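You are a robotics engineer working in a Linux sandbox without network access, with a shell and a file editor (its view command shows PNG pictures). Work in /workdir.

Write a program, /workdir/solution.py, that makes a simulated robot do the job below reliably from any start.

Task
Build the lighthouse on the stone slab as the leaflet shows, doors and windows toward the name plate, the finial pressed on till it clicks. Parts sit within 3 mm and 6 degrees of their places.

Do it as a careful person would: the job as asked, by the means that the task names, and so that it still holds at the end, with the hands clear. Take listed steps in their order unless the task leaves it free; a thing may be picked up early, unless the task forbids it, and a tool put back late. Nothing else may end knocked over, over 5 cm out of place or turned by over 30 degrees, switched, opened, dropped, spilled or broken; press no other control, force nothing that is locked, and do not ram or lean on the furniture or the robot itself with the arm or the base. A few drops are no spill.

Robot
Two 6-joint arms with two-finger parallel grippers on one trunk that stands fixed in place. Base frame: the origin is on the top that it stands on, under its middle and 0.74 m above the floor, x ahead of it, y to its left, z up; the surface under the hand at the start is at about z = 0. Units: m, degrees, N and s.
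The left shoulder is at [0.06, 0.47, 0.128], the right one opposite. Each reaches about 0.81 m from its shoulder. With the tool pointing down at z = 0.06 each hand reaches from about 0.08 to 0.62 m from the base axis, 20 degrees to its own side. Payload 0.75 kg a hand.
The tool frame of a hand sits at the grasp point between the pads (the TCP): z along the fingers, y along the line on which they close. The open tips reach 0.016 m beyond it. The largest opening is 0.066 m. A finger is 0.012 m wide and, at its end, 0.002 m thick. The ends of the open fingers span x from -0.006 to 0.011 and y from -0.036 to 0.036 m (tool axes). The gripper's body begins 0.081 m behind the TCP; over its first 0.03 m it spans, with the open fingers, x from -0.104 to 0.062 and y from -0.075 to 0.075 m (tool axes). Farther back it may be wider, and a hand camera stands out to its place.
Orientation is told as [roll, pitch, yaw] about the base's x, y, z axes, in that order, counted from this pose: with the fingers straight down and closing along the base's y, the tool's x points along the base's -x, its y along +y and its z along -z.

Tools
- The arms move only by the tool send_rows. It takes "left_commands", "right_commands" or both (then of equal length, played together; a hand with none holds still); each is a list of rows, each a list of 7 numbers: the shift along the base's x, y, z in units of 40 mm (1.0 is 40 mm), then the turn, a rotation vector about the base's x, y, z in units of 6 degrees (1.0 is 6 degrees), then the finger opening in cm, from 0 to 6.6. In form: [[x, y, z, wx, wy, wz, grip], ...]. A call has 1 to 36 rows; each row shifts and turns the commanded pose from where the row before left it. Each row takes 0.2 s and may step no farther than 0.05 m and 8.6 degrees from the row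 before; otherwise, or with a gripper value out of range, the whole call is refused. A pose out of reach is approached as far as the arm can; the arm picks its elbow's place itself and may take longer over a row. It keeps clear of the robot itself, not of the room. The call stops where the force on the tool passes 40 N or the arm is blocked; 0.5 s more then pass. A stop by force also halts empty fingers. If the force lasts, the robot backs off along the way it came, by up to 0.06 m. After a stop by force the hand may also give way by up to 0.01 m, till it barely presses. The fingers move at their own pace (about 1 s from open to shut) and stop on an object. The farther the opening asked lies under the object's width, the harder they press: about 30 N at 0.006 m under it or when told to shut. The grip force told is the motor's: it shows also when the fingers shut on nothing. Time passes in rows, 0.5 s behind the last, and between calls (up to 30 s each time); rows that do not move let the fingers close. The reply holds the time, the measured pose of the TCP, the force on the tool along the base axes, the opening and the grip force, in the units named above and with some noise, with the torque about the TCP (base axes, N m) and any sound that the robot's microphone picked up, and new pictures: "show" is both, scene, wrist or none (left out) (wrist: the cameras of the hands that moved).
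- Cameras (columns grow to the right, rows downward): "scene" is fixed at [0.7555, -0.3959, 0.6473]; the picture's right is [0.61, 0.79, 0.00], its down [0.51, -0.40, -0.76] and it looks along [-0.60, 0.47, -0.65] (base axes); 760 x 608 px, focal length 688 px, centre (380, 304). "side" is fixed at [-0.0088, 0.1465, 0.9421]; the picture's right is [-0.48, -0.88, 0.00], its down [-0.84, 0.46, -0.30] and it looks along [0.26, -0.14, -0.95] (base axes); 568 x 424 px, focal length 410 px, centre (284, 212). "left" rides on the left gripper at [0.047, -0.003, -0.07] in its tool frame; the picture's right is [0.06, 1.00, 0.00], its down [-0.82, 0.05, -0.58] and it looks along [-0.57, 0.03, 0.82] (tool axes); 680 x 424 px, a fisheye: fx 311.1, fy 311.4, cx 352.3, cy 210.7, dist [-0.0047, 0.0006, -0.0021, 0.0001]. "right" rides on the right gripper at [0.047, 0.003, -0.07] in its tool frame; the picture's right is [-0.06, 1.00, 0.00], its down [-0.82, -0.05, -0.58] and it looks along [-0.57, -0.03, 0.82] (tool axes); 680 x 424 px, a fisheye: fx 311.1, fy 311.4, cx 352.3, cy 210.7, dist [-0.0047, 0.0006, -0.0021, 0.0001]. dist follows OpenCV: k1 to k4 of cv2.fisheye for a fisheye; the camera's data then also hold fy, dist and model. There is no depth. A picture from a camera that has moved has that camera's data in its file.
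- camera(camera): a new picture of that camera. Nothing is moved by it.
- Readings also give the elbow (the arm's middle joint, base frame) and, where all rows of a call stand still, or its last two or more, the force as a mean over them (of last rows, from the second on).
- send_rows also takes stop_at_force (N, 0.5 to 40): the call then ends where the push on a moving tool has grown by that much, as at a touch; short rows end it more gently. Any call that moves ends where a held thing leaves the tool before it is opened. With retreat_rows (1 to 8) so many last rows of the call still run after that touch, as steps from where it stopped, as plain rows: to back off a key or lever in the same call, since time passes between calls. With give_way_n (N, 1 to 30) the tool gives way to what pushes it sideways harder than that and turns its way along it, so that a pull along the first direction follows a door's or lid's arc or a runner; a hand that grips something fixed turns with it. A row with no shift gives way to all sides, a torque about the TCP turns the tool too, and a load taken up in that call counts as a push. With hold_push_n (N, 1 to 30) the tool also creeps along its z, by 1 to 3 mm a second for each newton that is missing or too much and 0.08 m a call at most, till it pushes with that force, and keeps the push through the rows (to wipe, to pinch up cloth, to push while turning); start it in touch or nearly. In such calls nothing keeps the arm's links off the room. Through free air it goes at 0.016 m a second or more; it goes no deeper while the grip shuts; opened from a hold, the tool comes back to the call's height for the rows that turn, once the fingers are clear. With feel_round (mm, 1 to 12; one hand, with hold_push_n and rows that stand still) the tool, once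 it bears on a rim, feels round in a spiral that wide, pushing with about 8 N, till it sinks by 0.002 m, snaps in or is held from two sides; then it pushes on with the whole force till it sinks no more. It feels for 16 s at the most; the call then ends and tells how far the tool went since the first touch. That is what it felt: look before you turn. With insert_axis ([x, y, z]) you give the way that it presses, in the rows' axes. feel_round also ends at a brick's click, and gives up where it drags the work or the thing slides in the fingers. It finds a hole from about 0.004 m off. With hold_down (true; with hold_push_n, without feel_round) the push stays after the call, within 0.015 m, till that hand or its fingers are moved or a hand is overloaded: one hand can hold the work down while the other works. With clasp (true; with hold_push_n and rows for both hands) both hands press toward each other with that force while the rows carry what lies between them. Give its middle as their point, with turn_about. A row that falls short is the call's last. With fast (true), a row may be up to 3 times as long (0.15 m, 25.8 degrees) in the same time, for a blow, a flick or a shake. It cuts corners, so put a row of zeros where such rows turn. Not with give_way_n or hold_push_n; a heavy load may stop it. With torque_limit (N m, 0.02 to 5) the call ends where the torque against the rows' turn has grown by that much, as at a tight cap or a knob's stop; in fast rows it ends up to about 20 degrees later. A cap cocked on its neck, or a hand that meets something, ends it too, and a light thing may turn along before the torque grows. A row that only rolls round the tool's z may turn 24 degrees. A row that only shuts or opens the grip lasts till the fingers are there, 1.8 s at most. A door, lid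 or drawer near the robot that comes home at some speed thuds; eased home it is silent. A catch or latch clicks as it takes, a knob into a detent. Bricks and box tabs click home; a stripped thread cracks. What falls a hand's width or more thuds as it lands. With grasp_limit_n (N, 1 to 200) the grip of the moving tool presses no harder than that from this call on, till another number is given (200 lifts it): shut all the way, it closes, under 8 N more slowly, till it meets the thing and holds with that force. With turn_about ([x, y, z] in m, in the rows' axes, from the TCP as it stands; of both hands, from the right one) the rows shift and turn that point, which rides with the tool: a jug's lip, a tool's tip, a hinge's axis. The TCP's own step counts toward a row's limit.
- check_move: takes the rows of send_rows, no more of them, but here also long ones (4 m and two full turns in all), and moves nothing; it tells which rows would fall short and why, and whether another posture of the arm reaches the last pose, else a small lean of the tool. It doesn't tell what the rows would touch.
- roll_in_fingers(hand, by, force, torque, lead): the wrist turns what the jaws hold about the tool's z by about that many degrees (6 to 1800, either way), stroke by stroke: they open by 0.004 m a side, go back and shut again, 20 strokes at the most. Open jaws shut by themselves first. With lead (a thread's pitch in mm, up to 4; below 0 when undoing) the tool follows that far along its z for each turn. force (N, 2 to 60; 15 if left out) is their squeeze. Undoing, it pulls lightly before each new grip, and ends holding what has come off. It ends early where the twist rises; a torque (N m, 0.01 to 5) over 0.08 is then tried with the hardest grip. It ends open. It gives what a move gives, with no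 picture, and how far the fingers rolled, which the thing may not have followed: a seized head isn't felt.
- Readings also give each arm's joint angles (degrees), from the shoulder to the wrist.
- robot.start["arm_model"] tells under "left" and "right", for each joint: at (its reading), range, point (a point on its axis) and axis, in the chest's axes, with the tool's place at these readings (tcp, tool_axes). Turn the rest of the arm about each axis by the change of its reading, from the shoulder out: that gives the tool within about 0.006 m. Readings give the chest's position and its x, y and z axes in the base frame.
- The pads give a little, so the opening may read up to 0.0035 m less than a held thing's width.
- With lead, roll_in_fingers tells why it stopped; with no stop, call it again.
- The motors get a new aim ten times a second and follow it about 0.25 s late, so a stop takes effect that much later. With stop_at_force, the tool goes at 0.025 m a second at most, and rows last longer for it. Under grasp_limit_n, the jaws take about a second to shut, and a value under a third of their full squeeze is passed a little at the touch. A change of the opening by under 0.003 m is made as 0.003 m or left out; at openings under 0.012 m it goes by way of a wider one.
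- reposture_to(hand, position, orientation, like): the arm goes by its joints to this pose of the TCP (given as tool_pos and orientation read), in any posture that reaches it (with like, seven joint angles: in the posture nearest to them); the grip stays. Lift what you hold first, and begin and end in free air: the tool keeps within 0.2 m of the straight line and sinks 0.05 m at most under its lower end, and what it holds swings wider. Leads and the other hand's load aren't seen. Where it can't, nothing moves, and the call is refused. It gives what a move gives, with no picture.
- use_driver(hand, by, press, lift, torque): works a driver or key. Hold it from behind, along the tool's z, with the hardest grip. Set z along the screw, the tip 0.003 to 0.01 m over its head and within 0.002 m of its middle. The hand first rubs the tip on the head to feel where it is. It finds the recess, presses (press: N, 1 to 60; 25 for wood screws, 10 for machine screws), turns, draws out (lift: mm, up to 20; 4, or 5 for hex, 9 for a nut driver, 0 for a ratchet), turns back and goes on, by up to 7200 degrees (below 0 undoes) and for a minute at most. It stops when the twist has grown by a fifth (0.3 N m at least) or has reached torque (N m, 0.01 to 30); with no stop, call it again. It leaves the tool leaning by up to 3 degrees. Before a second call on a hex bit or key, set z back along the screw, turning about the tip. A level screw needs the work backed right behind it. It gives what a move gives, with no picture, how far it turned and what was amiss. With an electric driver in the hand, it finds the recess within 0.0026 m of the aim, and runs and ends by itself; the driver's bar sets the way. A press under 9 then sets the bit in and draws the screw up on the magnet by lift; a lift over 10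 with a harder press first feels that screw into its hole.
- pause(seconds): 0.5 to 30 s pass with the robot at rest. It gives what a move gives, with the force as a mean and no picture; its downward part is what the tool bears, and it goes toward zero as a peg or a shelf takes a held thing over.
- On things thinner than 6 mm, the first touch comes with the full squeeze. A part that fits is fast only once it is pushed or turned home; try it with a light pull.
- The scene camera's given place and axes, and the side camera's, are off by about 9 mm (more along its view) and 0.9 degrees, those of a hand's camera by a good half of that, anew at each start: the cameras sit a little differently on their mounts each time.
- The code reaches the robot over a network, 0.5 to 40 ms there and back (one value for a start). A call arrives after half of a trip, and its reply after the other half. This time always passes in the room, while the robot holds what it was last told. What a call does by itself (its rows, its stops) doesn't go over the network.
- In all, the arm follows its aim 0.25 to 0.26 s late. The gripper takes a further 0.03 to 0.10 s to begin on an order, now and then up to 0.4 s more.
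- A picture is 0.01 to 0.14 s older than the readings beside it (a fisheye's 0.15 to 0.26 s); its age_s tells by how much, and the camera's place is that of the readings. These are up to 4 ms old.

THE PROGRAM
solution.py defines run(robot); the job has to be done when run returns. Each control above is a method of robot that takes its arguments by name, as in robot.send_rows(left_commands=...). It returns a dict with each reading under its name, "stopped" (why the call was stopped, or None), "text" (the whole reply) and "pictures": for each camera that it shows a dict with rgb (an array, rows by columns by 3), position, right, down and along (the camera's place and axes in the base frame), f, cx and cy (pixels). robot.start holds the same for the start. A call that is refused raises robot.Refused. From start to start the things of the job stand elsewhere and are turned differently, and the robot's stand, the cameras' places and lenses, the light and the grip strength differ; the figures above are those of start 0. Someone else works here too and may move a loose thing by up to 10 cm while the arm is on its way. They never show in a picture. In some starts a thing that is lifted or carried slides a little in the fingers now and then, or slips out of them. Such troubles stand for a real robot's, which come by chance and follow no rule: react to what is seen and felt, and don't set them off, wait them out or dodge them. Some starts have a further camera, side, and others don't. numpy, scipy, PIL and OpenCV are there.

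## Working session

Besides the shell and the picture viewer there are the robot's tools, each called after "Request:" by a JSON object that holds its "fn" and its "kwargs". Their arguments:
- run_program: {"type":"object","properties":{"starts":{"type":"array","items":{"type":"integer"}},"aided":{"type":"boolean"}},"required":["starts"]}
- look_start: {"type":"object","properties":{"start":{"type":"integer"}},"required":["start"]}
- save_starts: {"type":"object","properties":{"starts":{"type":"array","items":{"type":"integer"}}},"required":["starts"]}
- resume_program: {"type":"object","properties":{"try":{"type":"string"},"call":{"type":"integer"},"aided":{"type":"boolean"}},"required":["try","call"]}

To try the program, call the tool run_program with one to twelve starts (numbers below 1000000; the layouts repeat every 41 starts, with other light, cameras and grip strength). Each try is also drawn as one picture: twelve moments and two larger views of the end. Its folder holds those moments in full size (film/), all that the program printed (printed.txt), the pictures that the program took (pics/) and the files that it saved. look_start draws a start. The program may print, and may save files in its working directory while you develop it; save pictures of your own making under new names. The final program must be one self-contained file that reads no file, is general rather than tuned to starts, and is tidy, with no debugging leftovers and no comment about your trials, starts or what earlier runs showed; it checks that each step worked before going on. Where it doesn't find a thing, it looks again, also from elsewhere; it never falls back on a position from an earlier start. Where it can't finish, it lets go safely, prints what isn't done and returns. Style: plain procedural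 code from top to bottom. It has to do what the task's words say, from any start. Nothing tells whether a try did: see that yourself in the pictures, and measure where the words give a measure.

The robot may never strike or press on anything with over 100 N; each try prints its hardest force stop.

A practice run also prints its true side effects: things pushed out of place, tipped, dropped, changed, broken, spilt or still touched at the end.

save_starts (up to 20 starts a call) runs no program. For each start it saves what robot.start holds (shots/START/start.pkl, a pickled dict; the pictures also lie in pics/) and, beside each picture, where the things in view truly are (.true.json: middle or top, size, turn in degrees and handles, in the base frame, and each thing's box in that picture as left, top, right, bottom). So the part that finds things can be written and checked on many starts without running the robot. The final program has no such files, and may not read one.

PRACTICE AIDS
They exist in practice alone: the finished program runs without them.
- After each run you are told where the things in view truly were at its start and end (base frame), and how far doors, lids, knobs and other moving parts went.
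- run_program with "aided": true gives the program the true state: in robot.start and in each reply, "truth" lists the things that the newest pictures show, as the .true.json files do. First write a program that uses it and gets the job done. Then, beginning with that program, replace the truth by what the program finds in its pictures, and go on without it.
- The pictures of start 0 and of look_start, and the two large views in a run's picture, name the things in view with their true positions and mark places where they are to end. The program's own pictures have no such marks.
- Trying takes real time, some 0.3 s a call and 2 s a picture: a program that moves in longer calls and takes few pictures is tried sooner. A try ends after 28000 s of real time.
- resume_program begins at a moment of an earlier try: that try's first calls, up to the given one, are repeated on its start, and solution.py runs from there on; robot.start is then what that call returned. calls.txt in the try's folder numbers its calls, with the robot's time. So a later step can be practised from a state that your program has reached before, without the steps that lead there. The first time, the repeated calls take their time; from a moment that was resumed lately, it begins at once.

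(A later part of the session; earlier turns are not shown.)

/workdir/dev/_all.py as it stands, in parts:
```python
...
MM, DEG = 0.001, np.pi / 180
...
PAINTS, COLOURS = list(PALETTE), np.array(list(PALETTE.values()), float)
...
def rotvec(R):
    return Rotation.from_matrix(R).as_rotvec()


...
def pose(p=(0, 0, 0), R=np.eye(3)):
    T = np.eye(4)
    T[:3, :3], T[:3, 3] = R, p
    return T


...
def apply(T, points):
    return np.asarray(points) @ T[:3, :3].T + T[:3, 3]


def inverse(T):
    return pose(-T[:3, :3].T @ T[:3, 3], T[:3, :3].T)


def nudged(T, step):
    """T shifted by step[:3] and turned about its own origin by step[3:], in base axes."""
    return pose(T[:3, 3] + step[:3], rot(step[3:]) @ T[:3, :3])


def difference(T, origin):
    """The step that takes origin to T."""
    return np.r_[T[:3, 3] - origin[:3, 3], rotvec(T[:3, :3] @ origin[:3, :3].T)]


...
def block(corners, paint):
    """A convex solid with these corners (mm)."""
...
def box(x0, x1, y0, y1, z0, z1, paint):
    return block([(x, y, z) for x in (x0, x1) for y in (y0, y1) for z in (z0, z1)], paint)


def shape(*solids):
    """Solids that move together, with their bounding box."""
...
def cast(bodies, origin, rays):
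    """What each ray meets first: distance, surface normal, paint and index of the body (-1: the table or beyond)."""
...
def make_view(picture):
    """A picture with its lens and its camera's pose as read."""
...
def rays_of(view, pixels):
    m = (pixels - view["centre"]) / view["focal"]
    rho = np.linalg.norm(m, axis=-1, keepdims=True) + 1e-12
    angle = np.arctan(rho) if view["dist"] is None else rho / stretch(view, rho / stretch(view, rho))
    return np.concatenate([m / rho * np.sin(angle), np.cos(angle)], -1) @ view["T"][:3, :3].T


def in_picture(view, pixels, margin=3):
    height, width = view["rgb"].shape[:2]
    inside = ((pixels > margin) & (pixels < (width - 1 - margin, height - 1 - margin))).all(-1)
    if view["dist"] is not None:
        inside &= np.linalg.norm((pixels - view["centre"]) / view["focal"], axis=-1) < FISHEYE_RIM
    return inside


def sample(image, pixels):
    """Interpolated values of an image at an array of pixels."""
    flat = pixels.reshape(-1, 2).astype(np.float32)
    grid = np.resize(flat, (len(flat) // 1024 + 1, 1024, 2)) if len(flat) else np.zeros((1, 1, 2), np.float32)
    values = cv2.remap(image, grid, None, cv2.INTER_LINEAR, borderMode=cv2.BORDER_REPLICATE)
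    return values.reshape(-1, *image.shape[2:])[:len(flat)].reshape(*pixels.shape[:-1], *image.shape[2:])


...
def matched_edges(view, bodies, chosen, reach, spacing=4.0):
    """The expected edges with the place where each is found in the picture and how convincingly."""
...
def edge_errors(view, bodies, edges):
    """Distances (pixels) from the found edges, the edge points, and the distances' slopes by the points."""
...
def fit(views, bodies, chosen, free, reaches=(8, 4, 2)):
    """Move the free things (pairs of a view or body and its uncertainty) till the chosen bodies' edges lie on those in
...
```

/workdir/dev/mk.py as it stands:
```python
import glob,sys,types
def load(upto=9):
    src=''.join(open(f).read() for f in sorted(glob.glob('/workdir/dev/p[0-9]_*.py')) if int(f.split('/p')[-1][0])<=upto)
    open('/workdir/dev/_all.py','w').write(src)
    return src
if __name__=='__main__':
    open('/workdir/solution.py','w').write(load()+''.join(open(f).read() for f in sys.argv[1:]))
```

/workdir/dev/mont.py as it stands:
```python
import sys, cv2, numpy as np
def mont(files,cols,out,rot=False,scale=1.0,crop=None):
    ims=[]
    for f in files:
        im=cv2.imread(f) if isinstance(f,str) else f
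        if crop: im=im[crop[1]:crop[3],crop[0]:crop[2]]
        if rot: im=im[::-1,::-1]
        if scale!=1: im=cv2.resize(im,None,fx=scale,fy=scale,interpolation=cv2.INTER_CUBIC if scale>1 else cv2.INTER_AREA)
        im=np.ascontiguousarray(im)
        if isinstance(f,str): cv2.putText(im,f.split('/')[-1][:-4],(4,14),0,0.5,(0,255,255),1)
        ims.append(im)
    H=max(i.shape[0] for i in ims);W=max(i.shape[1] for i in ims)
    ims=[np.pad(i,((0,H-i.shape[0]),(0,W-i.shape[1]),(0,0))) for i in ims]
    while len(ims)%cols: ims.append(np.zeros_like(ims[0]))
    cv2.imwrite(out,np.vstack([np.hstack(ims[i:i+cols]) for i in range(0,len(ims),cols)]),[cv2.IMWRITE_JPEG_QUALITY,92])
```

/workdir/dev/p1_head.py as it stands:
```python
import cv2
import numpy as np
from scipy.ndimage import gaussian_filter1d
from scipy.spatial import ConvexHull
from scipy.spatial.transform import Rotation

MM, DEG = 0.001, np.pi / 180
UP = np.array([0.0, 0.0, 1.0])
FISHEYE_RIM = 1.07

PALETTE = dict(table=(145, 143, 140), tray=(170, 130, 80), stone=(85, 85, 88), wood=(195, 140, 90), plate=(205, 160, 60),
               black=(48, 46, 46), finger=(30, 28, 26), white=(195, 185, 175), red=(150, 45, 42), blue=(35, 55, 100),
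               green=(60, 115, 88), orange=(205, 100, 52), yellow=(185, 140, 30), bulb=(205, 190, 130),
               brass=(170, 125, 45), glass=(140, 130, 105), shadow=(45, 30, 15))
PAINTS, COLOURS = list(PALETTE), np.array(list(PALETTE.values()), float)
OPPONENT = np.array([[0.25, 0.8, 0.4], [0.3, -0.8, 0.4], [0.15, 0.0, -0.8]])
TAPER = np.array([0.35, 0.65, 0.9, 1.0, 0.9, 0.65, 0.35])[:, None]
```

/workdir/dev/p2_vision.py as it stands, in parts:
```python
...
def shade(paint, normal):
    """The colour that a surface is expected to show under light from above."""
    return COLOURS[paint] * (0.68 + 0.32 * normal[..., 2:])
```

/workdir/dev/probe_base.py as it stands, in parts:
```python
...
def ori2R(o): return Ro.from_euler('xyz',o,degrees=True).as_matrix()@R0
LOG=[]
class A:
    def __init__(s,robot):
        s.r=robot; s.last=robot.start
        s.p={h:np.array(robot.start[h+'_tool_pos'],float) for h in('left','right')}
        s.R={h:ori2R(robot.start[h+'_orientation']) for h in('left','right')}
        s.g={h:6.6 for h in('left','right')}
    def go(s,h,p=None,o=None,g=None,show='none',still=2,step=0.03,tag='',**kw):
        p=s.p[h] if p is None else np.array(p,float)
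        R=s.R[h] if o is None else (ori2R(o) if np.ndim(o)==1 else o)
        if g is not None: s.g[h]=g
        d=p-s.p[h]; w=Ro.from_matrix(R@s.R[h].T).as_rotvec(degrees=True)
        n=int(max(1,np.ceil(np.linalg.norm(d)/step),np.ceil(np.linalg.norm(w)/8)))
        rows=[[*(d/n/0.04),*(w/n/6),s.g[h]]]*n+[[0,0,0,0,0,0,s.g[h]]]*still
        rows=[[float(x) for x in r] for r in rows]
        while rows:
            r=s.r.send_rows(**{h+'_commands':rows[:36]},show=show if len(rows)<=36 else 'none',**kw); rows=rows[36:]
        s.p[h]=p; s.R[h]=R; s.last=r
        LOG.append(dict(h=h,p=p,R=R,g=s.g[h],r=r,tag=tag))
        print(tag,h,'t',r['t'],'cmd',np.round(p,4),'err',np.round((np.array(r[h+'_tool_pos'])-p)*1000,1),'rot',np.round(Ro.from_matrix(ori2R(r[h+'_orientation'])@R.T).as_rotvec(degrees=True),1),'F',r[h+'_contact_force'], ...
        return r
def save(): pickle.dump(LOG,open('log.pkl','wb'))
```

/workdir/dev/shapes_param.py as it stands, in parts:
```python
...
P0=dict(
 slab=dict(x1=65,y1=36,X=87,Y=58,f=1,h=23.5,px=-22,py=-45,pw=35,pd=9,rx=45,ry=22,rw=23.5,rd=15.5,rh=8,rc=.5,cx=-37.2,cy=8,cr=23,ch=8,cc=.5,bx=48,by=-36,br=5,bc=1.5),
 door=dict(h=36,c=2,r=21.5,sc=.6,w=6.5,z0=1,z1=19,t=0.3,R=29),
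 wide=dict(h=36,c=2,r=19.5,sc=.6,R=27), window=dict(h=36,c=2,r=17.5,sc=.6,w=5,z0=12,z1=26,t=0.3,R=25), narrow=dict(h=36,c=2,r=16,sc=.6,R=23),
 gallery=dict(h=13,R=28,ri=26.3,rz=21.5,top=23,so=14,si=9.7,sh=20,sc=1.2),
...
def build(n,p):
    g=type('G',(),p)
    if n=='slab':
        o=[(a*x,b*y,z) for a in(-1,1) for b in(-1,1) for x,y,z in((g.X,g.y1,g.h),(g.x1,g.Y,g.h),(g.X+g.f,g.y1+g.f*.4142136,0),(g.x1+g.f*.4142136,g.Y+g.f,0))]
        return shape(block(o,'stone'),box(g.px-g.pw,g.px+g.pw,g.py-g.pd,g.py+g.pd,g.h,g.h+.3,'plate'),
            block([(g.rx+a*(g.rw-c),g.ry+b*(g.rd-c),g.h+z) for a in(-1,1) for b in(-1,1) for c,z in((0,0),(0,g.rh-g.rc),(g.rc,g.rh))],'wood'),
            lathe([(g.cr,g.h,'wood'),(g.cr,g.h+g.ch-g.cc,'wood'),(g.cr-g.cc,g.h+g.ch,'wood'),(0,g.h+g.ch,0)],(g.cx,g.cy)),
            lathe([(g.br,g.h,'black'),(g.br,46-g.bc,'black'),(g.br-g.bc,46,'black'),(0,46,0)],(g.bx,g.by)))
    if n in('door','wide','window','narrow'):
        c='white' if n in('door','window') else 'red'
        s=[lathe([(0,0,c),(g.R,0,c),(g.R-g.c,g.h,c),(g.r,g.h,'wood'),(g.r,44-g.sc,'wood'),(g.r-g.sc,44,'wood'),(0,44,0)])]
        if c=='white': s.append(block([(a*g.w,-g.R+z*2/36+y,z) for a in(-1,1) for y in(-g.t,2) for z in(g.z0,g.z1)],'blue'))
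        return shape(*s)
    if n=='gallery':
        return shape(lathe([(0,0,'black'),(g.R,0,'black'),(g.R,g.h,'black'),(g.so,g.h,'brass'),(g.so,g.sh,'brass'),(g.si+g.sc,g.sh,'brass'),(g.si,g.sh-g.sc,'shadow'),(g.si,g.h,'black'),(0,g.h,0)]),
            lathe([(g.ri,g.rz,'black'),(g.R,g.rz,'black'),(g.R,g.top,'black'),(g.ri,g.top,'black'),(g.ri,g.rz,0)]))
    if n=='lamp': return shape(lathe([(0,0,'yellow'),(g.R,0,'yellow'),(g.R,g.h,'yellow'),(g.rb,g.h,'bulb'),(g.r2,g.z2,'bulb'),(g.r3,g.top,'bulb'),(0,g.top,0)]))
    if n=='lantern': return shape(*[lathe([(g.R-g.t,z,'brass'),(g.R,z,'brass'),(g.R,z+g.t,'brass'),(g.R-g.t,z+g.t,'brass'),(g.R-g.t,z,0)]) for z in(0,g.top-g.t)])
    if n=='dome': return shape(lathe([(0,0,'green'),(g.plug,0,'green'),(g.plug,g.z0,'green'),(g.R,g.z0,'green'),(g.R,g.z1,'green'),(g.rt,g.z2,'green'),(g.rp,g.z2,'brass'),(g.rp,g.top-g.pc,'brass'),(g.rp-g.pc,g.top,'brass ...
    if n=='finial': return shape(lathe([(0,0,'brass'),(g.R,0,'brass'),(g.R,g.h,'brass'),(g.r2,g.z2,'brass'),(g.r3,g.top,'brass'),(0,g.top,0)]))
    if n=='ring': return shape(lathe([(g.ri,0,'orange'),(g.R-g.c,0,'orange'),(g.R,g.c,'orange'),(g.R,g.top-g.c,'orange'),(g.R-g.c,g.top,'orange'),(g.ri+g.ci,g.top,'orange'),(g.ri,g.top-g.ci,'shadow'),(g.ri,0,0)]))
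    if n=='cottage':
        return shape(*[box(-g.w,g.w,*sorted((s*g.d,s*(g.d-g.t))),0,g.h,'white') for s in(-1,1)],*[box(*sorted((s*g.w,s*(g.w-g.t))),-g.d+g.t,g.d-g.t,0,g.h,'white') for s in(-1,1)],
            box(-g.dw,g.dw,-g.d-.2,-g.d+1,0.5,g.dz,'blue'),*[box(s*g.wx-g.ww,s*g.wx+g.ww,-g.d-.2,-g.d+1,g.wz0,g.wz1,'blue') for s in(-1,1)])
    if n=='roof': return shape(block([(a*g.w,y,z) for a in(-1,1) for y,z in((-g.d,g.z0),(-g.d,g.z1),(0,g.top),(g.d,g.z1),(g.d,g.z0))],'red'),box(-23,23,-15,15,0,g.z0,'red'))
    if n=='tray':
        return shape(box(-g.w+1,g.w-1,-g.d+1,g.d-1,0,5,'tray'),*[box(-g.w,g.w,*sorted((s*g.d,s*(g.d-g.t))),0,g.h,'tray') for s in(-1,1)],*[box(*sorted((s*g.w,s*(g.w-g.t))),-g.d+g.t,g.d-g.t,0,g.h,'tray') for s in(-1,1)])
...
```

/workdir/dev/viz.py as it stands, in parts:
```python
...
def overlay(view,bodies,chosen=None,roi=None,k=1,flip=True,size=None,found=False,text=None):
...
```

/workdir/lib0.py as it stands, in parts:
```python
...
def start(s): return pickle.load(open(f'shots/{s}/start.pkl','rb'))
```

View /workdir/v/a.jpg

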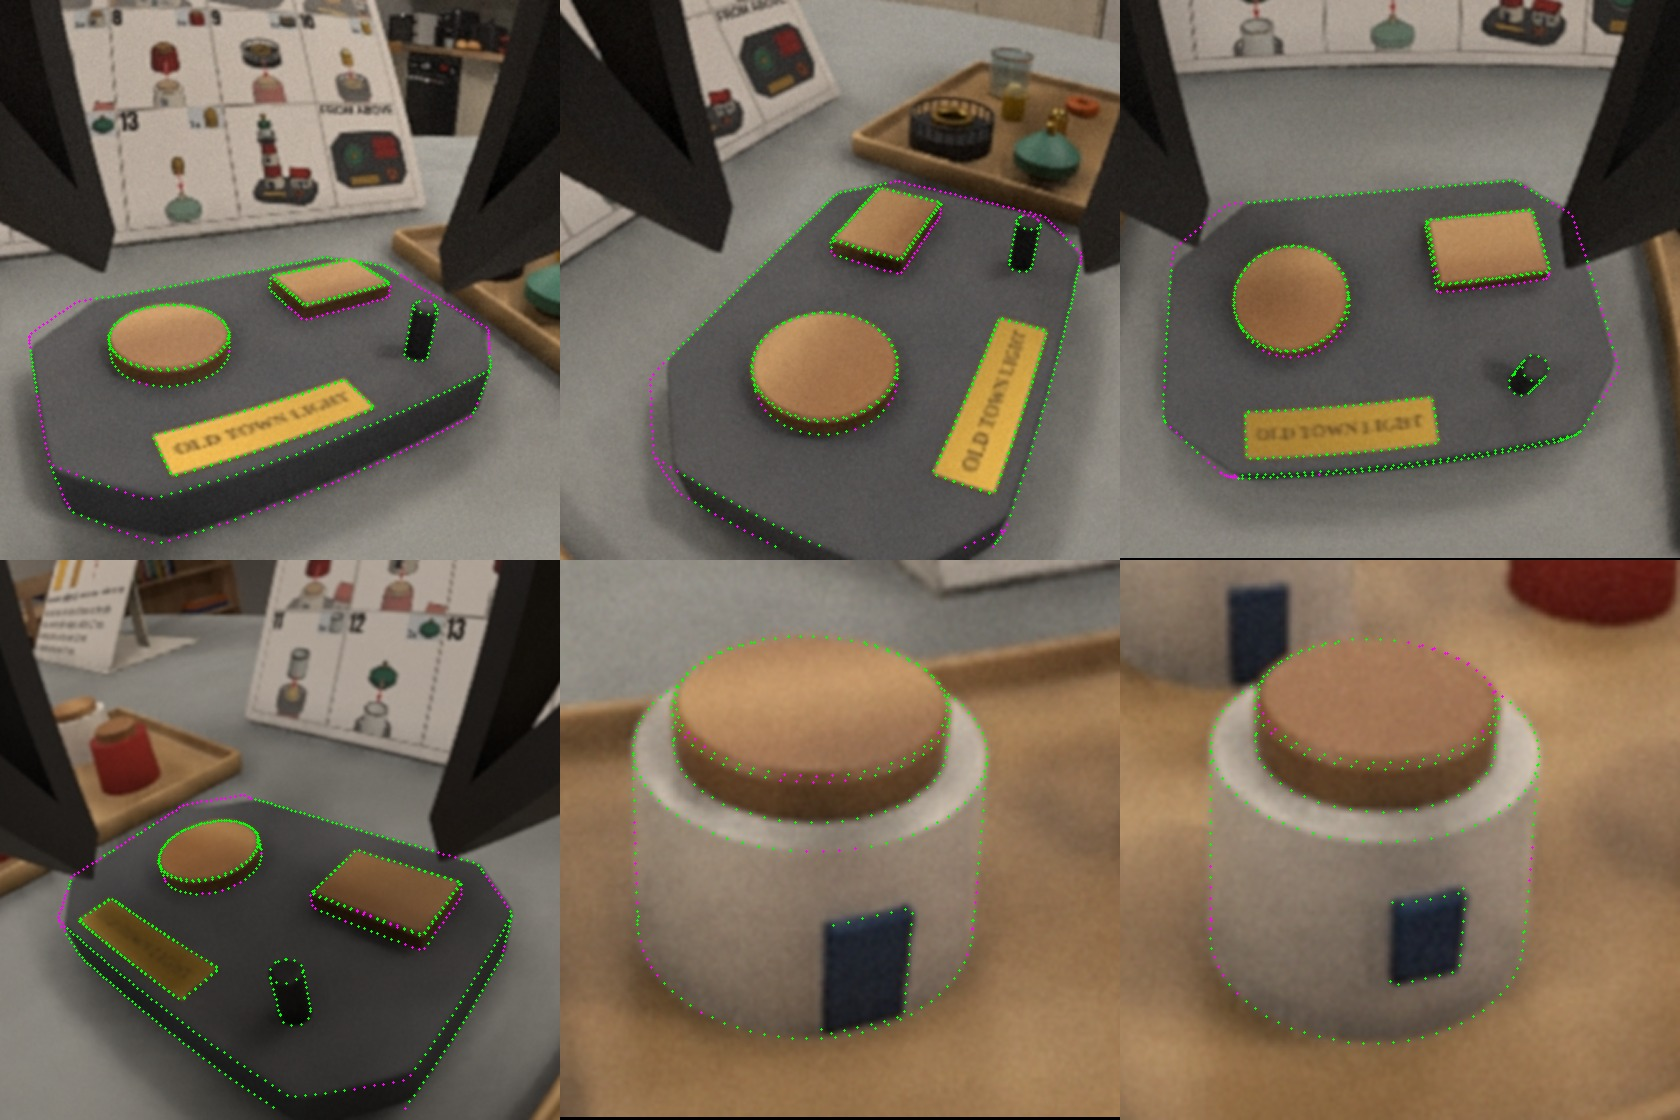

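```bash
cd /workdir; export OMP_NUM_THREADS=1; cat > dev/t_x.py <<'E'
import sys; sys.path.insert(0,'dev')
from viz import *; import pickle
np.set_printoptions(precision=1,suppress=True)
V,B,P=pickle.load(open('dev/fit22.pkl','rb'))
def bp(v,U,z):
    r=rays_of(v,U); e=v['T'][:3,3]; return apply(inverse(B[0]['T']),e+r*((z-e[2])/r[:,2])[:,None])[:,:2]*1000
U=np.array([(135,215),(255,105),(710,68),(875,378),(812,490),(248,560),(122,468)])
print(bp(V[0],np.array([679,423])-((U-1)/3+(170,190)),.024))
C={}
for v in V:
    g=np.stack(np.meshgrid(np.arange(60,620,3.),np.arange(5,175,3.)),-1).reshape(-1,2); g=g[in_picture(v,g)]
    d,n,p,i=cast(B,v['T'][:3,3],rays_of(v,g)); c=sample(v['rgb'],g)
    for k in set(p):
        m=(p==k)&(d<.3); C.setdefault(PAINTS[k],[]).append(np.c_[n[m,2],c[m]])
for k,a in C.items():
    a=np.vstack(a); print(k,*[f'nz{lo}: {np.median(a[m,1:],0).round()} ' for lo,hi in((-.2,.2),(.5,.9),(.95,1.1)) if (m:=(a[:,0]>lo)&(a[:,0]<hi)).sum()>10])
E
python3 dev/t_x.py
```

```text
[[-88.9  28.3]
 [-57.6  59.5]
 [ 67.7  58.8]
 [ 88.2 -35.3]
 [ 65.7 -58.7]
 [-59.5 -59.2]
 [-88.8 -37.6]]
table nz0.95: [129. 125. 118.] 
tray nz-0.2: [89. 66. 41.]  nz0.95: [128.  98.  66.] 
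stone nz-0.2: [41. 39. 38.]  nz0.95: [81. 79. 77.] 
wood nz-0.2: [79. 51. 32.]  nz0.5: [126.  88.  59.]  nz0.95: [156. 112.  74.] 
plate nz-0.2: [129. 105.  66.]  nz0.95: [183. 143.  67.] 
black nz-0.2: [25. 21. 16.]  nz0.5: [46. 44. 44.]  nz0.95: [39. 36. 34.] 
white nz-0.2: [99. 85. 72.]  nz0.95: [171. 158. 143.] 
red nz-0.2: [89. 29. 20.]  nz0.5: [111.  40.  34.]  nz0.95: [132.  51.  44.] 
blue nz-0.2: [34. 36. 44.]  nz0.95: [71. 70. 79.] 
green nz-0.2: [34. 43. 30.]  nz0.5: [55. 81. 66.]  nz0.95: [51. 72. 57.] 
orange nz-0.2: [79. 34. 11.]  nz0.5: [131.  62.  27.]  nz0.95: [164.  84.  45.] 
yellow nz-0.2: [88. 59. 11.]  nz0.95: [123.  94.  39.] 
brass nz-0.2: [68. 43. 11.]  nz0.5: [89. 59. 21.]  nz0.95: [109.  84.  42.] 
shadow nz-0.2: [38. 18.  4.] 
bulb nz-0.2: [105.  85.  51.]  nz0.5: [141. 122.  78.]  nz0.95: [181. 161. 110.] 
```

```bash
cd /workdir; export OMP_NUM_THREADS=1; python3 - <<'E'
import re
s=open('/workdir/dev/p1_head.py').read()
s=s[:s.index('PALETTE')]+'''PALETTE = dict(table=(140, 140, 140), tray=(152, 120, 83), stone=(88, 88, 91), wood=(175, 130, 91), plate=(195, 158, 68),
               black=(44, 42, 42), finger=(34, 33, 32), white=(192, 184, 174), red=(148, 55, 50), blue=(52, 68, 105),
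               green=(60, 104, 86), orange=(185, 95, 52), yellow=(172, 124, 30), bulb=(196, 180, 130),
               brass=(138, 100, 36), shadow=(60, 35, 12))
'''+s[s.index('PAINTS,'):]
open('/workdir/dev/p1_head.py','w').write(s)
s=open('/workdir/dev/p2_vision.py').read()
s=s.replace("(0.68 + 0.32 * normal[..., 2:])","(0.57 + 0.43 * normal[..., 2:].clip(-0.4))")
open('/workdir/dev/p2_vision.py','w').write(s)
s=open('/workdir/dev/shapes_param.py').read()
s=s.replace("x1=65,y1=36,X=87,Y=58,f=1,h=23.5","ya=29,xb=-58,xc=68,yd=38,ye=-35,xf=66,xg=-60,yh=-38,X=89.5,Y=59.5,h=24")
s=re.sub(r"        o=\[\(a\*x,b\*y,z\).*\n","        o=[(x,y,z) for x,y in((-g.X,g.ya),(g.xb,g.Y),(g.xc,g.Y),(g.X,g.yd),(g.X,g.ye),(g.xf,-g.Y),(g.xg,-g.Y),(-g.X,g.yh)) for z in(0,g.h)]\n",s)
s=s.replace("z0=1,z1=19","z0=1,z1=24").replace("z0=12,z1=26","z0=13,z1=27")
open('/workdir/dev/shapes_param.py','w').write(s)
E
python3 dev/t_shape.py | tail -15
cat dev/probe_base.py > solution.py; cat >> solution.py <<'E'
def T(az,tilt):
    return Ro.from_euler('z',az,degrees=True).as_matrix()@ori2R([0,-tilt,0])
def run(robot):
    a=A(robot)
    LOG.append(dict(start={k:v for k,v in robot.start.items() if k!='pictures'}))
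    a.go('left',[0.2,0.2,0.2]); a.go('right',[0.2,-0.15,0.2])
    a.go('left',[0.17,0.12,0.06],T(-90,-25)); a.go('right',[0.16,-0.2,0.06],T(90,-25))
    for g in (6.6,5,3.5,2,1,0):
        for h in ('left','right'):
            a.go(h,g=g,still=4,show='wrist',tag=f'g{g}')
    a.go('left',[0.25,0.15,0.2],T(-70,0),g=6.6); a.go('right',[0.25,-0.06,0.26],T(90,50),g=6.6)
    for az in (-90,-45,0,45,90):
        a.go('left',[0.25,0.12,0.2],T(az,0),g=4,show='none')
        r=robot.camera(camera='right'); LOG.append(dict(h='right',r=dict(a.last,pictures=r['pictures']),tag='other'))
    save()
E
```

```text
2 support 0.455 min 0.31
slab ya=29.42?, xb=-56.72?, xc=68.50, yd=39.59?, ye=-35.85?, xf=67.26?, xg=-61.40?, yh=-39.05?, X=89.61, Y=59.42, h=23.81, px=-21.68, py=-44.54, pw=35.11, pd=9.07, rx=45.41, ry=22.56, rw=23.62, rd=15.46, rh=7.47, rc=0.36, cx=-36.82, cy=8.49, cr=22.95, ch=7.37, cc=0.41, bx=48.22, by=-35.67, br=4.79, bc=1.20
door h=36.54, c=1.70, r=20.86, sc=0.60, w=6.36, z0=2.18?, z1=24.37, t=0.60, R=28.76
wide h=36.48, c=1.68, r=19.02, sc=0.61, R=26.57
window h=36.57, c=1.73, r=16.86, sc=0.61, w=4.81, z0=13.17?, z1=27.42?, t=1.13, R=24.79
narrow h=36.23, c=1.69, r=14.89, sc=0.79, R=22.58
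gallery h=12.74, R=27.89, ri=25.98, rz=21.06, top=22.73, so=14.13, si=9.14, sh=20.75, sc=0.92
lamp R=8.78, h=19.53, rb=7.29, z2=24.18, r2=7.02, r3=4.10, top=26.92
lantern R=18.18, top=35.47
dome R=20.91, z0=7.05, z1=14.93, rt=6.40?, z2=26.56, rp=2.84, top=33.09, pc=0.20
finial R=6.98, h=14.73, r2=4.88, z2=19.37, r3=2.33?, top=20.96?
ring R=14.54, c=1.83, ri=5.15, ci=0.94, top=9.75
cottage t=3.94, dw=4.97, dz=22.04, wx=17.03, ww=5.05, wz0=11.95?, wz1=22.15
roof w=29.83, d=23.06, z0=7.70, z1=14.85, top=30.88
tray w=104.92, d=112.21, t=4.07, h=15.13
```

Request:
{"fn": "run_program", "kwargs": {"starts": [7], "aided": true}}

```text
start 7: the program ran to its end; ended at 47 s after 28 calls; force stops 0; side effects: none; picture: runs/007_start7/film.png
truly, at the start (base frame, m): stone slab middle [0.354, 0.066, 0.023], turned -87.0 degrees; door drum middle [0.36, 0.345, 0.027], turned -98.0 degrees; wide red drum middle [0.243, 0.266, 0.027], turned -98.0 degrees; window drum middle [0.256, 0.36, 0.027], turned -98.0 degrees; narrow red drum middle [0.347, 0.251, 0.027], turned -98.0 degrees; black gallery middle [0.392, -0.112, 0.017], turned -90.0 degrees; yellow lamp middle [0.4, -0.175, 0.019], turned -90.0 degrees; clear lantern middle [0.395, -0.23, 0.023], turned -90.0 degrees; green dome middle [0.325, -0.11, 0.022], turned -90.0 degrees; white cottage middle [0.262, -0.12, 0.021], turned -90.0 degrees; red roof middle [0.262, -0.215, 0.021], turned -90.0 degrees; orange life ring middle [0.33, -0.23, 0.01], turned -90.0 degrees; brass finial middle [0.33, -0.057, 0.007], turned -38.0 degrees; lantern tray middle [0.33, -0.17, 0.008], turned -90.0 degrees; tower tray middle [0.304, 0.303, 0.008], turned -98.0 degrees; lighthouse leaflet middle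 [0.596, 0.072, 0.133], turned -87.0 degrees
truly, at the end (base frame, m): stone slab middle [0.354, 0.066, 0.023], turned -87.0 degrees; door drum middle [0.36, 0.345, 0.027], turned -98.0 degrees; wide red drum middle [0.243, 0.266, 0.027], turned -98.0 degrees; window drum middle [0.256, 0.36, 0.027], turned -98.0 degrees; narrow red drum middle [0.347, 0.251, 0.027], turned -98.0 degrees; black gallery middle [0.392, -0.112, 0.017], turned -90.0 degrees; yellow lamp middle [0.4, -0.175, 0.019], turned -90.0 degrees; clear lantern middle [0.395, -0.23, 0.023], turned -90.0 degrees; green dome middle [0.325, -0.11, 0.022], turned -90.0 degrees; white cottage middle [0.262, -0.12, 0.021], turned -90.0 degrees; red roof middle [0.262, -0.215, 0.021], turned -90.0 degrees; orange life ring middle [0.33, -0.23, 0.01], turned -90.0 degrees; brass finial middle [0.33, -0.057, 0.007], turned -38.0 degrees; tower tray middle [0.304, 0.303, 0.008], turned -98.0 degrees; lantern tray middle [0.33, -0.17, 0.008], turned -90.0 degrees; lighthouse leaflet middle [0.596, 0.072, 0.133], turned -87.0 degrees
4.1 cmd [ 0.2  -0.15  0.2 ] err [1.9 0.9 1.3] rot [-0.2 -0.1  0. ] F [3.0, 4.7, 0.7] w 0.066 0.0 None
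 left t 7.5 cmd [0.17 0.12 0.06] err [-0.2  2.4  1. ] rot [0.1 1.  0.6] F [-1.4, 5.2, 0.2] w 0.066 0.1 None
 right t 10.8 cmd [ 0.16 -0.2   0.06] err [ 2.2 -1.   6.9] rot [ 0.5  1.1 -0.9] F [1.3, 0.7, 2.5] w 0.066 0.0 None
g6.6 left t 12.3 cmd [0.17 0.12 0.06] err [-0.2  2.4  1. ] rot [0.1 1.  0.6] F [-1.2, 6.1, 1.0] w 0.066 0.0 None
g6.6 right t 13.9 cmd [ 0.16 -0.2   0.06] err [ 2.2 -1.   6.9] rot [ 0.5  1.1 -0.9] F [0.6, 0.5, 2.6] w 0.066 0.1 None
g5 left t 15.6 cmd [0.17 0.12 0.06] err [-0.3  2.1  0.4] rot [0.3 1.  0.6] F [-1.6, 4.8, -0.7] w 0.05 0.1 None
g5 right t 17.4 cmd [ 0.16 -0.2   0.06] err [ 2.  -0.9  6.9] rot [ 0.4  0.9 -0.5] F [0.6, 0.8, 2.5] w 0.05 0.0 None
g3.5 left t 19.1 cmd [0.17 0.12 0.06] err [-0.3  2.1  0.4] rot [0.3 1.  0.6] F [-0.4, 0.4, 0.4] w 0.035 0.1 None
g3.5 right t 20.9 cmd [ 0.16 -0.2   0.06] err [ 1.7 -0.7  6.7] rot [ 0.4  0.9 -0.5] F [0.7, 0.3, 1.6] w 0.035 0.0 None
g2 left t 22.6 cmd [0.17 0.12 0.06] err [-0.3  2.1  0.4] rot [0.3 1.  0.6] F [-0.4, 1.0, 0.7] w 0.0201 0.0 None
g2 right t 24.4 cmd [ 0.16 -0.2   0.06] err [ 1.5 -0.7  6.4] rot [ 0.5  1.  -0.6] F [0.6, 0.7, 2.1] w 0.0201 0.1 None
g1 left t 26.3 cmd [0.17 0.12 0.06] err [-0.3  2.1  0.4] rot [0.3 1.  0.6] F [0.0, 0.9, 1.3] w 0.0099 0.1 None
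g1 right t 28.2 cmd [ 0.16 -0.2   0.06] err [ 1.5 -0.8  6. ] rot [ 0.4  1.  -0.6] F [0.3, -0.5, 0.8] w 0.0099 0.1 None
g0 left t 30.0 cmd [0.17 0.12 0.06] err [-0.3  2.1  0.4] rot [0.3 1.  0.6] F [-0.2, 0.7, 0.3] w 0.0 25.7 None
g0 right t 31.8 cmd [ 0.16 -0.2   0.06] err [ 1.3 -0.7  5.9] rot [ 0.4  1.1 -0.5] F [-0.3, 0.9, 0.8] w 0.0 25.4 None
 left t 33.9 cmd [0.25 0.15 0.2 ] err [-4.3  2.2 -8.9] rot [ 1.3  1.6 -0.1] F [0.5, -1.7, -0.9] w 0.0656 0.1 None
 right t 36.8 cmd [ 0.25 -0.06  0.26] err [-0.9 -2.9 -6.1] rot [-1.   1.8  1.1] F [0.1, -1.0, -2.5] w 0.0656 0.0 None
 left t 38.4 cmd [0.25 0.12 0.2 ] err [-0.4  3.6 -0.7] rot [0.4 1.2 0.5] F [-2.6, 5.2, -2.7] w 0.0394 0.0 None
 left t 40.5 cmd [0.25 0.12 0.2 ] err [-1.1  0.3 -0.9] rot [-0.1  0.6 -0.2] F [1.1, -3.5, 2.6] w 0.0394 0.0 None
 left t 42.7 cmd [0.25 0.12 0.2 ] err [-1.1  0.9 -1.4] rot [ 0.5 -0.1  0.2] F [0.0, -1.5, 0.3] w 0.0394 0.1 None
 left t 44.9 cmd [0.25 0.12 0.2 ] err [-2.   1.3 -1.1] rot [ 1.  -0.4 -0.1] F [-1.2, 3.9, -1.9] w 0.0394 0.0 None
 left t 47.1 cmd [0.25 0.12 0.2 ] err [-1.5  1.4  0.1] rot [ 1.3 -0.5 -0.2] F [-1.3, 3.1, -1.5] w 0.0394 0.1 None
```

```bash
cd /workdir; python3 -c "
import sys; sys.path.insert(0,'dev')
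from mont import *
import pickle
L=pickle.load(open('runs/007_start7/log.pkl','rb'))
g=lambda e:(255*(e['r']['pictures'][e['h']]['rgb'][:,:,::-1]/255)**0.6).astype(np.uint8)
A=[e for e in L[1:] if e['r']['pictures']]
mont([g(A[i]) for i in (0,4,10,12,14,15)],2,'v/a.jpg',rot=True,scale=1.2)
"
```

```text
(no output)
```

View /workdir/v/a.jpg

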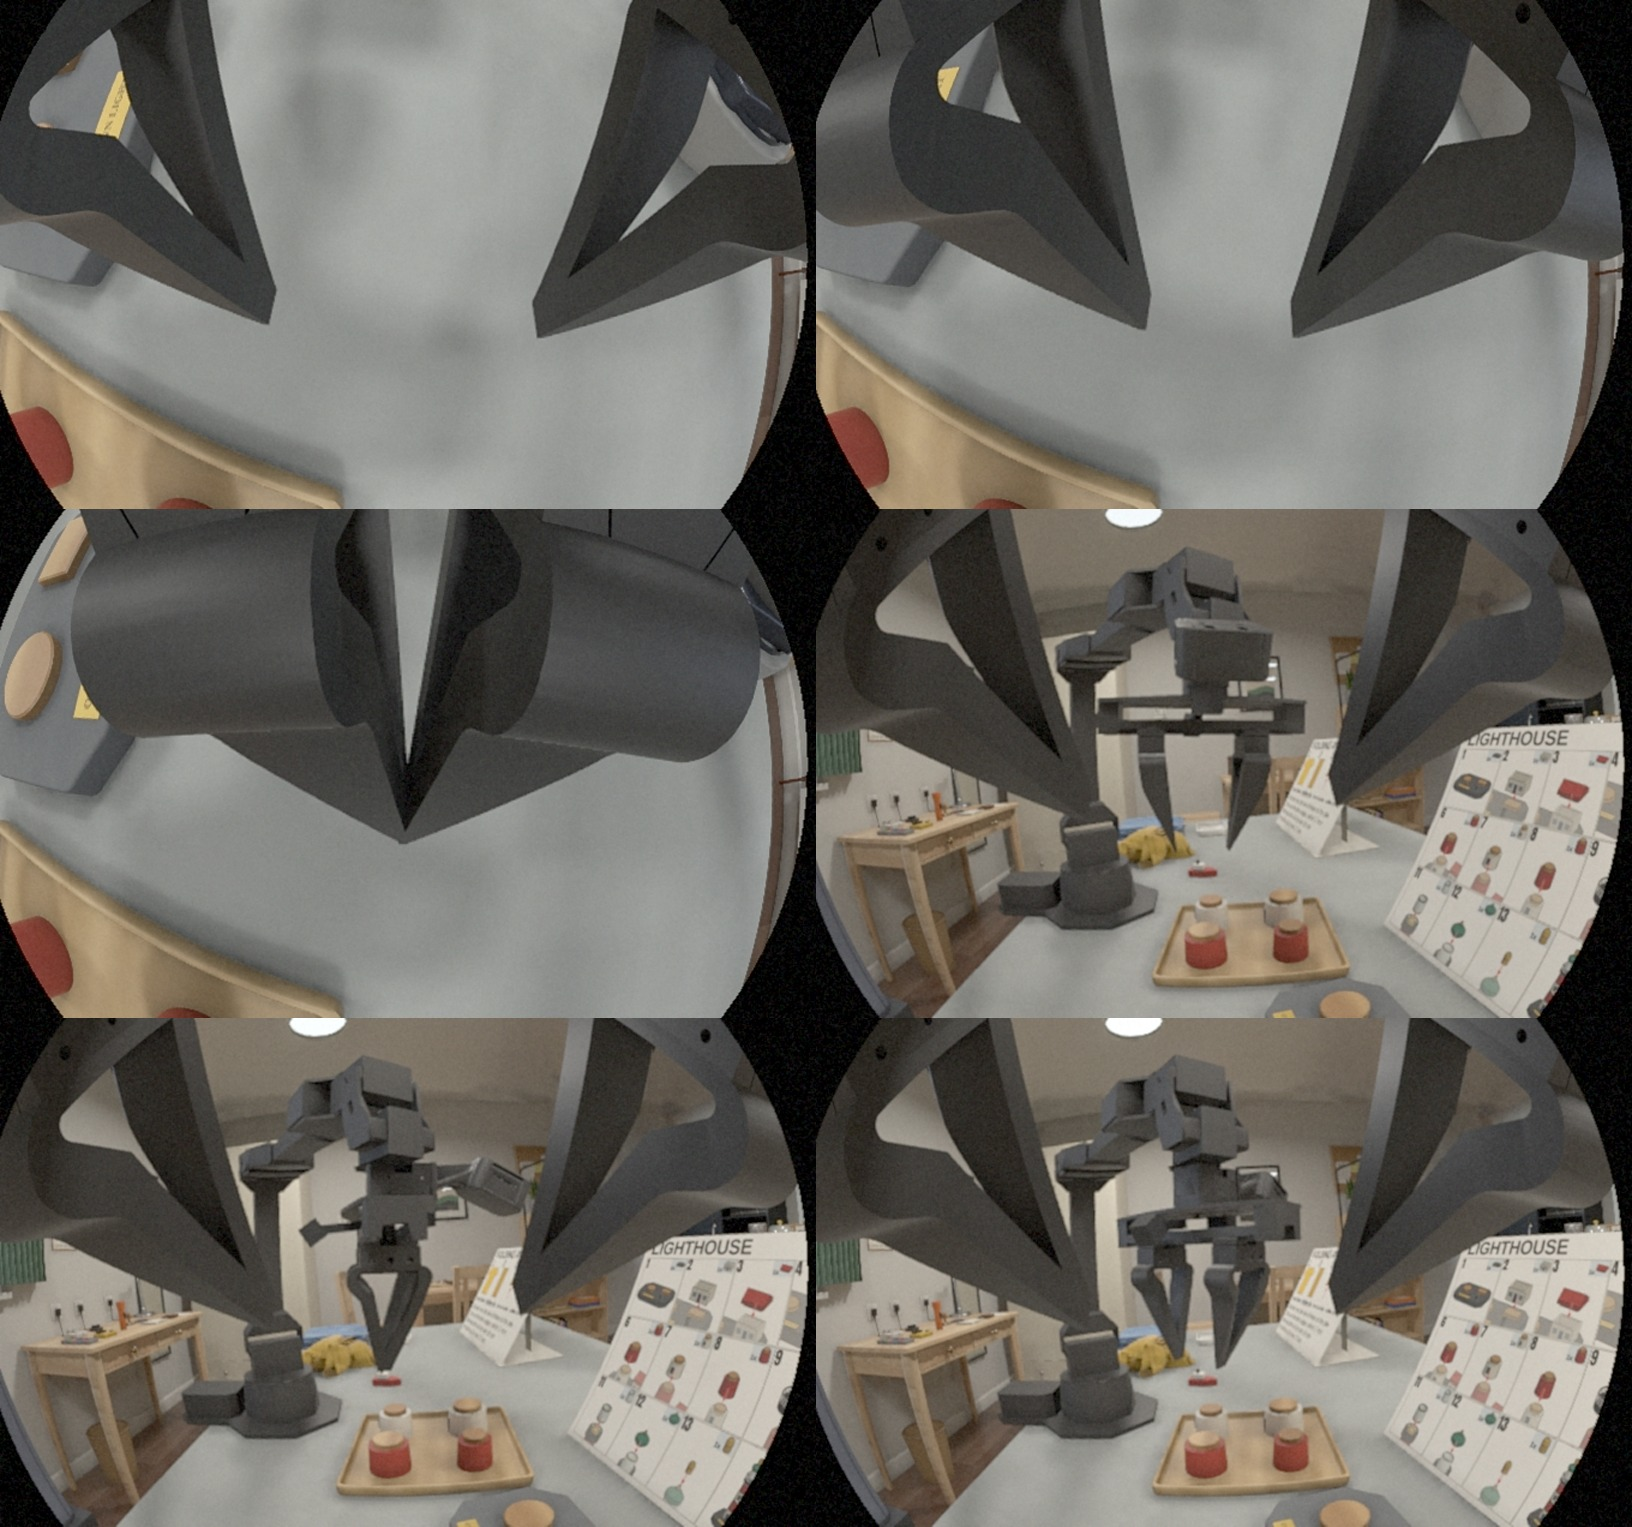

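```bash
cd /workdir; export OMP_NUM_THREADS=1; python3 - <<'E'
s=open('/workdir/dev/shapes_param.py').read()
s=s.replace("    if n=='tray':","""    if n=='finger':
        return shape(block([(x,y,z) for x,y,z in((g.x0,0,g.zt),(g.x1,0,g.zt),(g.x0,g.t0,g.zt),(g.x1,g.t0,g.zt),(g.xb,g.s,-25),(g.xa,g.s,-25),(g.xb,g.s+g.T,-25),(g.xa,g.s+g.T,-25))],'finger'))
    if n=='tray':""")
open('/workdir/dev/shapes_param.py','w').write(s)
E
cat > dev/t_finger.py <<'E'
import sys; sys.path.insert(0,'dev'); sys.path.insert(0,'.')
from t_shape import *; from lib0 import start
from kin import ori2R
np.set_printoptions(precision=1,suppress=True)
L=pickle.load(open('runs/007_start7/log.pkl','rb'))
R=[(e['r'],e['h']) for e in L[1:] if e['r']['pictures']][:8]+[(start(s),h) for s in range(24) for h in('left','right')]
P=dict(finger=dict(x0=-4,x1=7,zt=16,t0=1.5,xb=-17,xa=19,s=2.5,T=8))
V=[];B=[]
for i,(r,h) in enumerate(R):
    v=make_view(r['pictures'][h]); T=pose(r[h+'_tool_pos'],ori2R(r[h+'_orientation'])); W=pose((i,0,.5),ori2R([0,0,0]))
    v['mount']=inverse(T)@v['T']; v['T']=W@v['mount']; v['W']=W; w=r[h+'_grip_width']
    f=[dict(name='finger',shape=build('finger',P['finger']),T=W@pose((0,s*w/2,0),np.diag([1,s,1])),sigma=[1e-7]*6) for s in(-1,1)]
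    m=[dict(mask=True,shape=shape(box(-40,40,-1,25,-70,-22,'finger')),T=b['T']) for b in f]
    v['only']=[len(B),len(B)+1]; B+=f; v['extra']=m; v['f']=f; V.append(v)
print(V[0]['mount']*1000,V[1]['mount']*1000)
import _all, t_shape
t_shape.difference=lambda a,b: np.r_[a[:3,3]-b[:3,3],rotvec(a[:3,:3]@b[:3,:3].T)]
for rnd in range(3):
    for v in V:
        v['T']=v['W']@v['mount']
        fit([v],v['f']+v['extra'],v['f'],[(v,[.004]*3+[.007]*3)],(30,20,10,5,3,2))
    D=np.array([np.r_[(M:=inverse(v['W'])@v['T'])[:3,3]-v['mount'][:3,3],rotvec(M[:3,:3]@v['mount'][:3,:3].T)] for v in V])
    print('mean',D[8:].mean(0)*[1e3,1e3,1e3,57,57,57],'sd',D[8:].std(0)*[1e3,1e3,1e3,57,57,57]); print(D[:8]*[1e3,1e3,1e3,57,57,57])
    from scipy.optimize import least_squares
    keys=list(P['finger']); 
    data=[]
    for v in V:
        e=matched_edges(v,v['f']+v['extra'],[0,1],4); E=v['f'][0]['shape']['solids'][0]['edges']
        d=E[:,1]-E[:,0]; t=((e['local'][:,None]-E[:,0])*d).sum(2)/(d*d).sum(1); k=np.linalg.norm(E[:,0]+t[...,None]*d-e['local'][:,None],axis=2).argmin(1)
        data.append((e,k,t[np.arange(len(k)),k]))
    def res(x):
        E=build('finger',dict(zip(keys,x[:8])))['solids'][0]['edges']; o=[]
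        for i,(v,(e,k,t)) in enumerate(zip(V,data)):
            j=i if i>=8 else i%2; s=x[8+6*j:14+6*j]*[1e-3,1e-3,1e-3,DEG,DEG,DEG]
            vv=dict(v,T=nudged(v['W']@v['mount'],s)); o.append(edge_errors(vv,v['f'],dict(e,local=E[k,0]+t[:,None]*(E[k,1]-E[k,0])))[0]*e['merit'])
        return np.concatenate(o+[x[8:]/np.tile([3,3,3,.4,.4,.4],len(V))])
    x0=np.r_[list(P['finger'].values()),np.concatenate([difference(v['T'],v['W']@v['mount'])/[1e-3,1e-3,1e-3,DEG,DEG,DEG] for v in V])]
    r=least_squares(res,x0,loss='soft_l1',f_scale=.5,max_nfev=6)
    P['finger']=dict(zip(keys,r.x[:8].round(2).tolist())); print(P, np.median(np.abs(r.fun)), r.x[8:].reshape(-1,6)[8:].std(0))
    for b in B: b['shape']=build('finger',P['finger'])
for v in V: fit([v],v['f']+v['extra'],v['f'],[(v,[.004]*3+[.007]*3)],(5,3,2))
mont([overlay(V[i],V[i]['f']+V[i]['extra'],roi=(130,100,580,424),k=1.4) for i in (0,4,7,9,20,31)],3,'v/a.jpg')
E
python3 dev/t_finger.py | tail -32
```

```text
 [  -0.4 -573.8  819.   -70. ]
 [   0.     0.     0.  1000. ]]
mean [-1.9  1.4  3.  -0.   0.  -0. ] sd [3.8 2.5 5.  0.1 0.1 0.2]
[[-6.2  3.4  8.8 -0.1 -0.1  0. ]
 [ 1.6  2.3  4.5 -0.1 -0.   0. ]
 [-6.3  3.   9.3 -0.1 -0.2  0. ]
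 [ 1.   2.4  4.8 -0.2  0.2  0.2]
 [-6.5  3.   9.4 -0.  -0.2 -0. ]
 [ 1.   2.3  4.7 -0.2  0.1  0.2]
 [-5.2  3.1  4.8 -0.  -0.  -0.1]
 [ 1.8  2.6  2.9 -0.1  0.   0. ]]
{'finger': {'x0': -3.66, 'x1': 6.37, 'zt': 19.17, 't0': 1.65, 'xb': -19.16, 'xa': 16.54, 's': 4.09, 'T': 12.69}} 0.09053793645623263 [3.7 2.6 5.1 0.2 0.2 0.3]
mean [-1.7  1.4  2.9 -0.1 -0.   0. ] sd [3.7 2.6 5.1 0.2 0.2 0.3]
[[-6.3  3.5  8.3 -0.   0.2  0.1]
 [ 1.6  2.3  4.8 -0.3  0.2  0.1]
 [-6.4  3.1  8.4 -0.1  0.2  0.1]
 [ 1.6  2.3  4.7 -0.3  0.2  0.2]
 [-6.4  3.1  8.3 -0.   0.2 -0. ]
 [ 1.6  2.4  4.6 -0.2  0.2  0.2]
 [-5.8  3.1  7.5 -0.   0.1 -0. ]
 [ 2.   2.5  4.  -0.1  0.1  0. ]]
{'finger': {'x0': -2.28, 'x1': 7.73, 'zt': 16.17, 't0': 1.53, 'xb': -16.74, 'xa': 15.82, 's': 3.9, 'T': 15.85}} 0.06775953922451092 [3.8 2.7 5.1 0.3 0.2 0.3]
mean [-0.7  1.4 -0.2 -0.  -0.   0. ] sd [4.2 2.5 5.1 0.2 0.1 0.3]
[[-5.1  3.6  5.   0.   0.2  0.1]
 [ 3.1  2.4  1.8 -0.2  0.1  0.1]
 [-5.   3.1  5.2 -0.   0.2  0.1]
 [ 3.2  2.4  1.7 -0.2  0.1  0.2]
 [-4.9  3.1  5.2 -0.   0.2 -0. ]
 [ 3.2  2.5  1.7 -0.2  0.1  0.2]
 [-4.3  3.1  4.3 -0.   0.  -0. ]
 [ 3.5  2.5  1.1 -0.1  0.   0.1]]
{'finger': {'x0': -2.06, 'x1': 7.93, 'zt': 15.78, 't0': 1.55, 'xb': -16.18, 'xa': 16.05, 's': 3.73, 'T': 15.48}} 0.06766974491035775 [4.2 2.6 5.1 0.2 0.2 0.3]
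```

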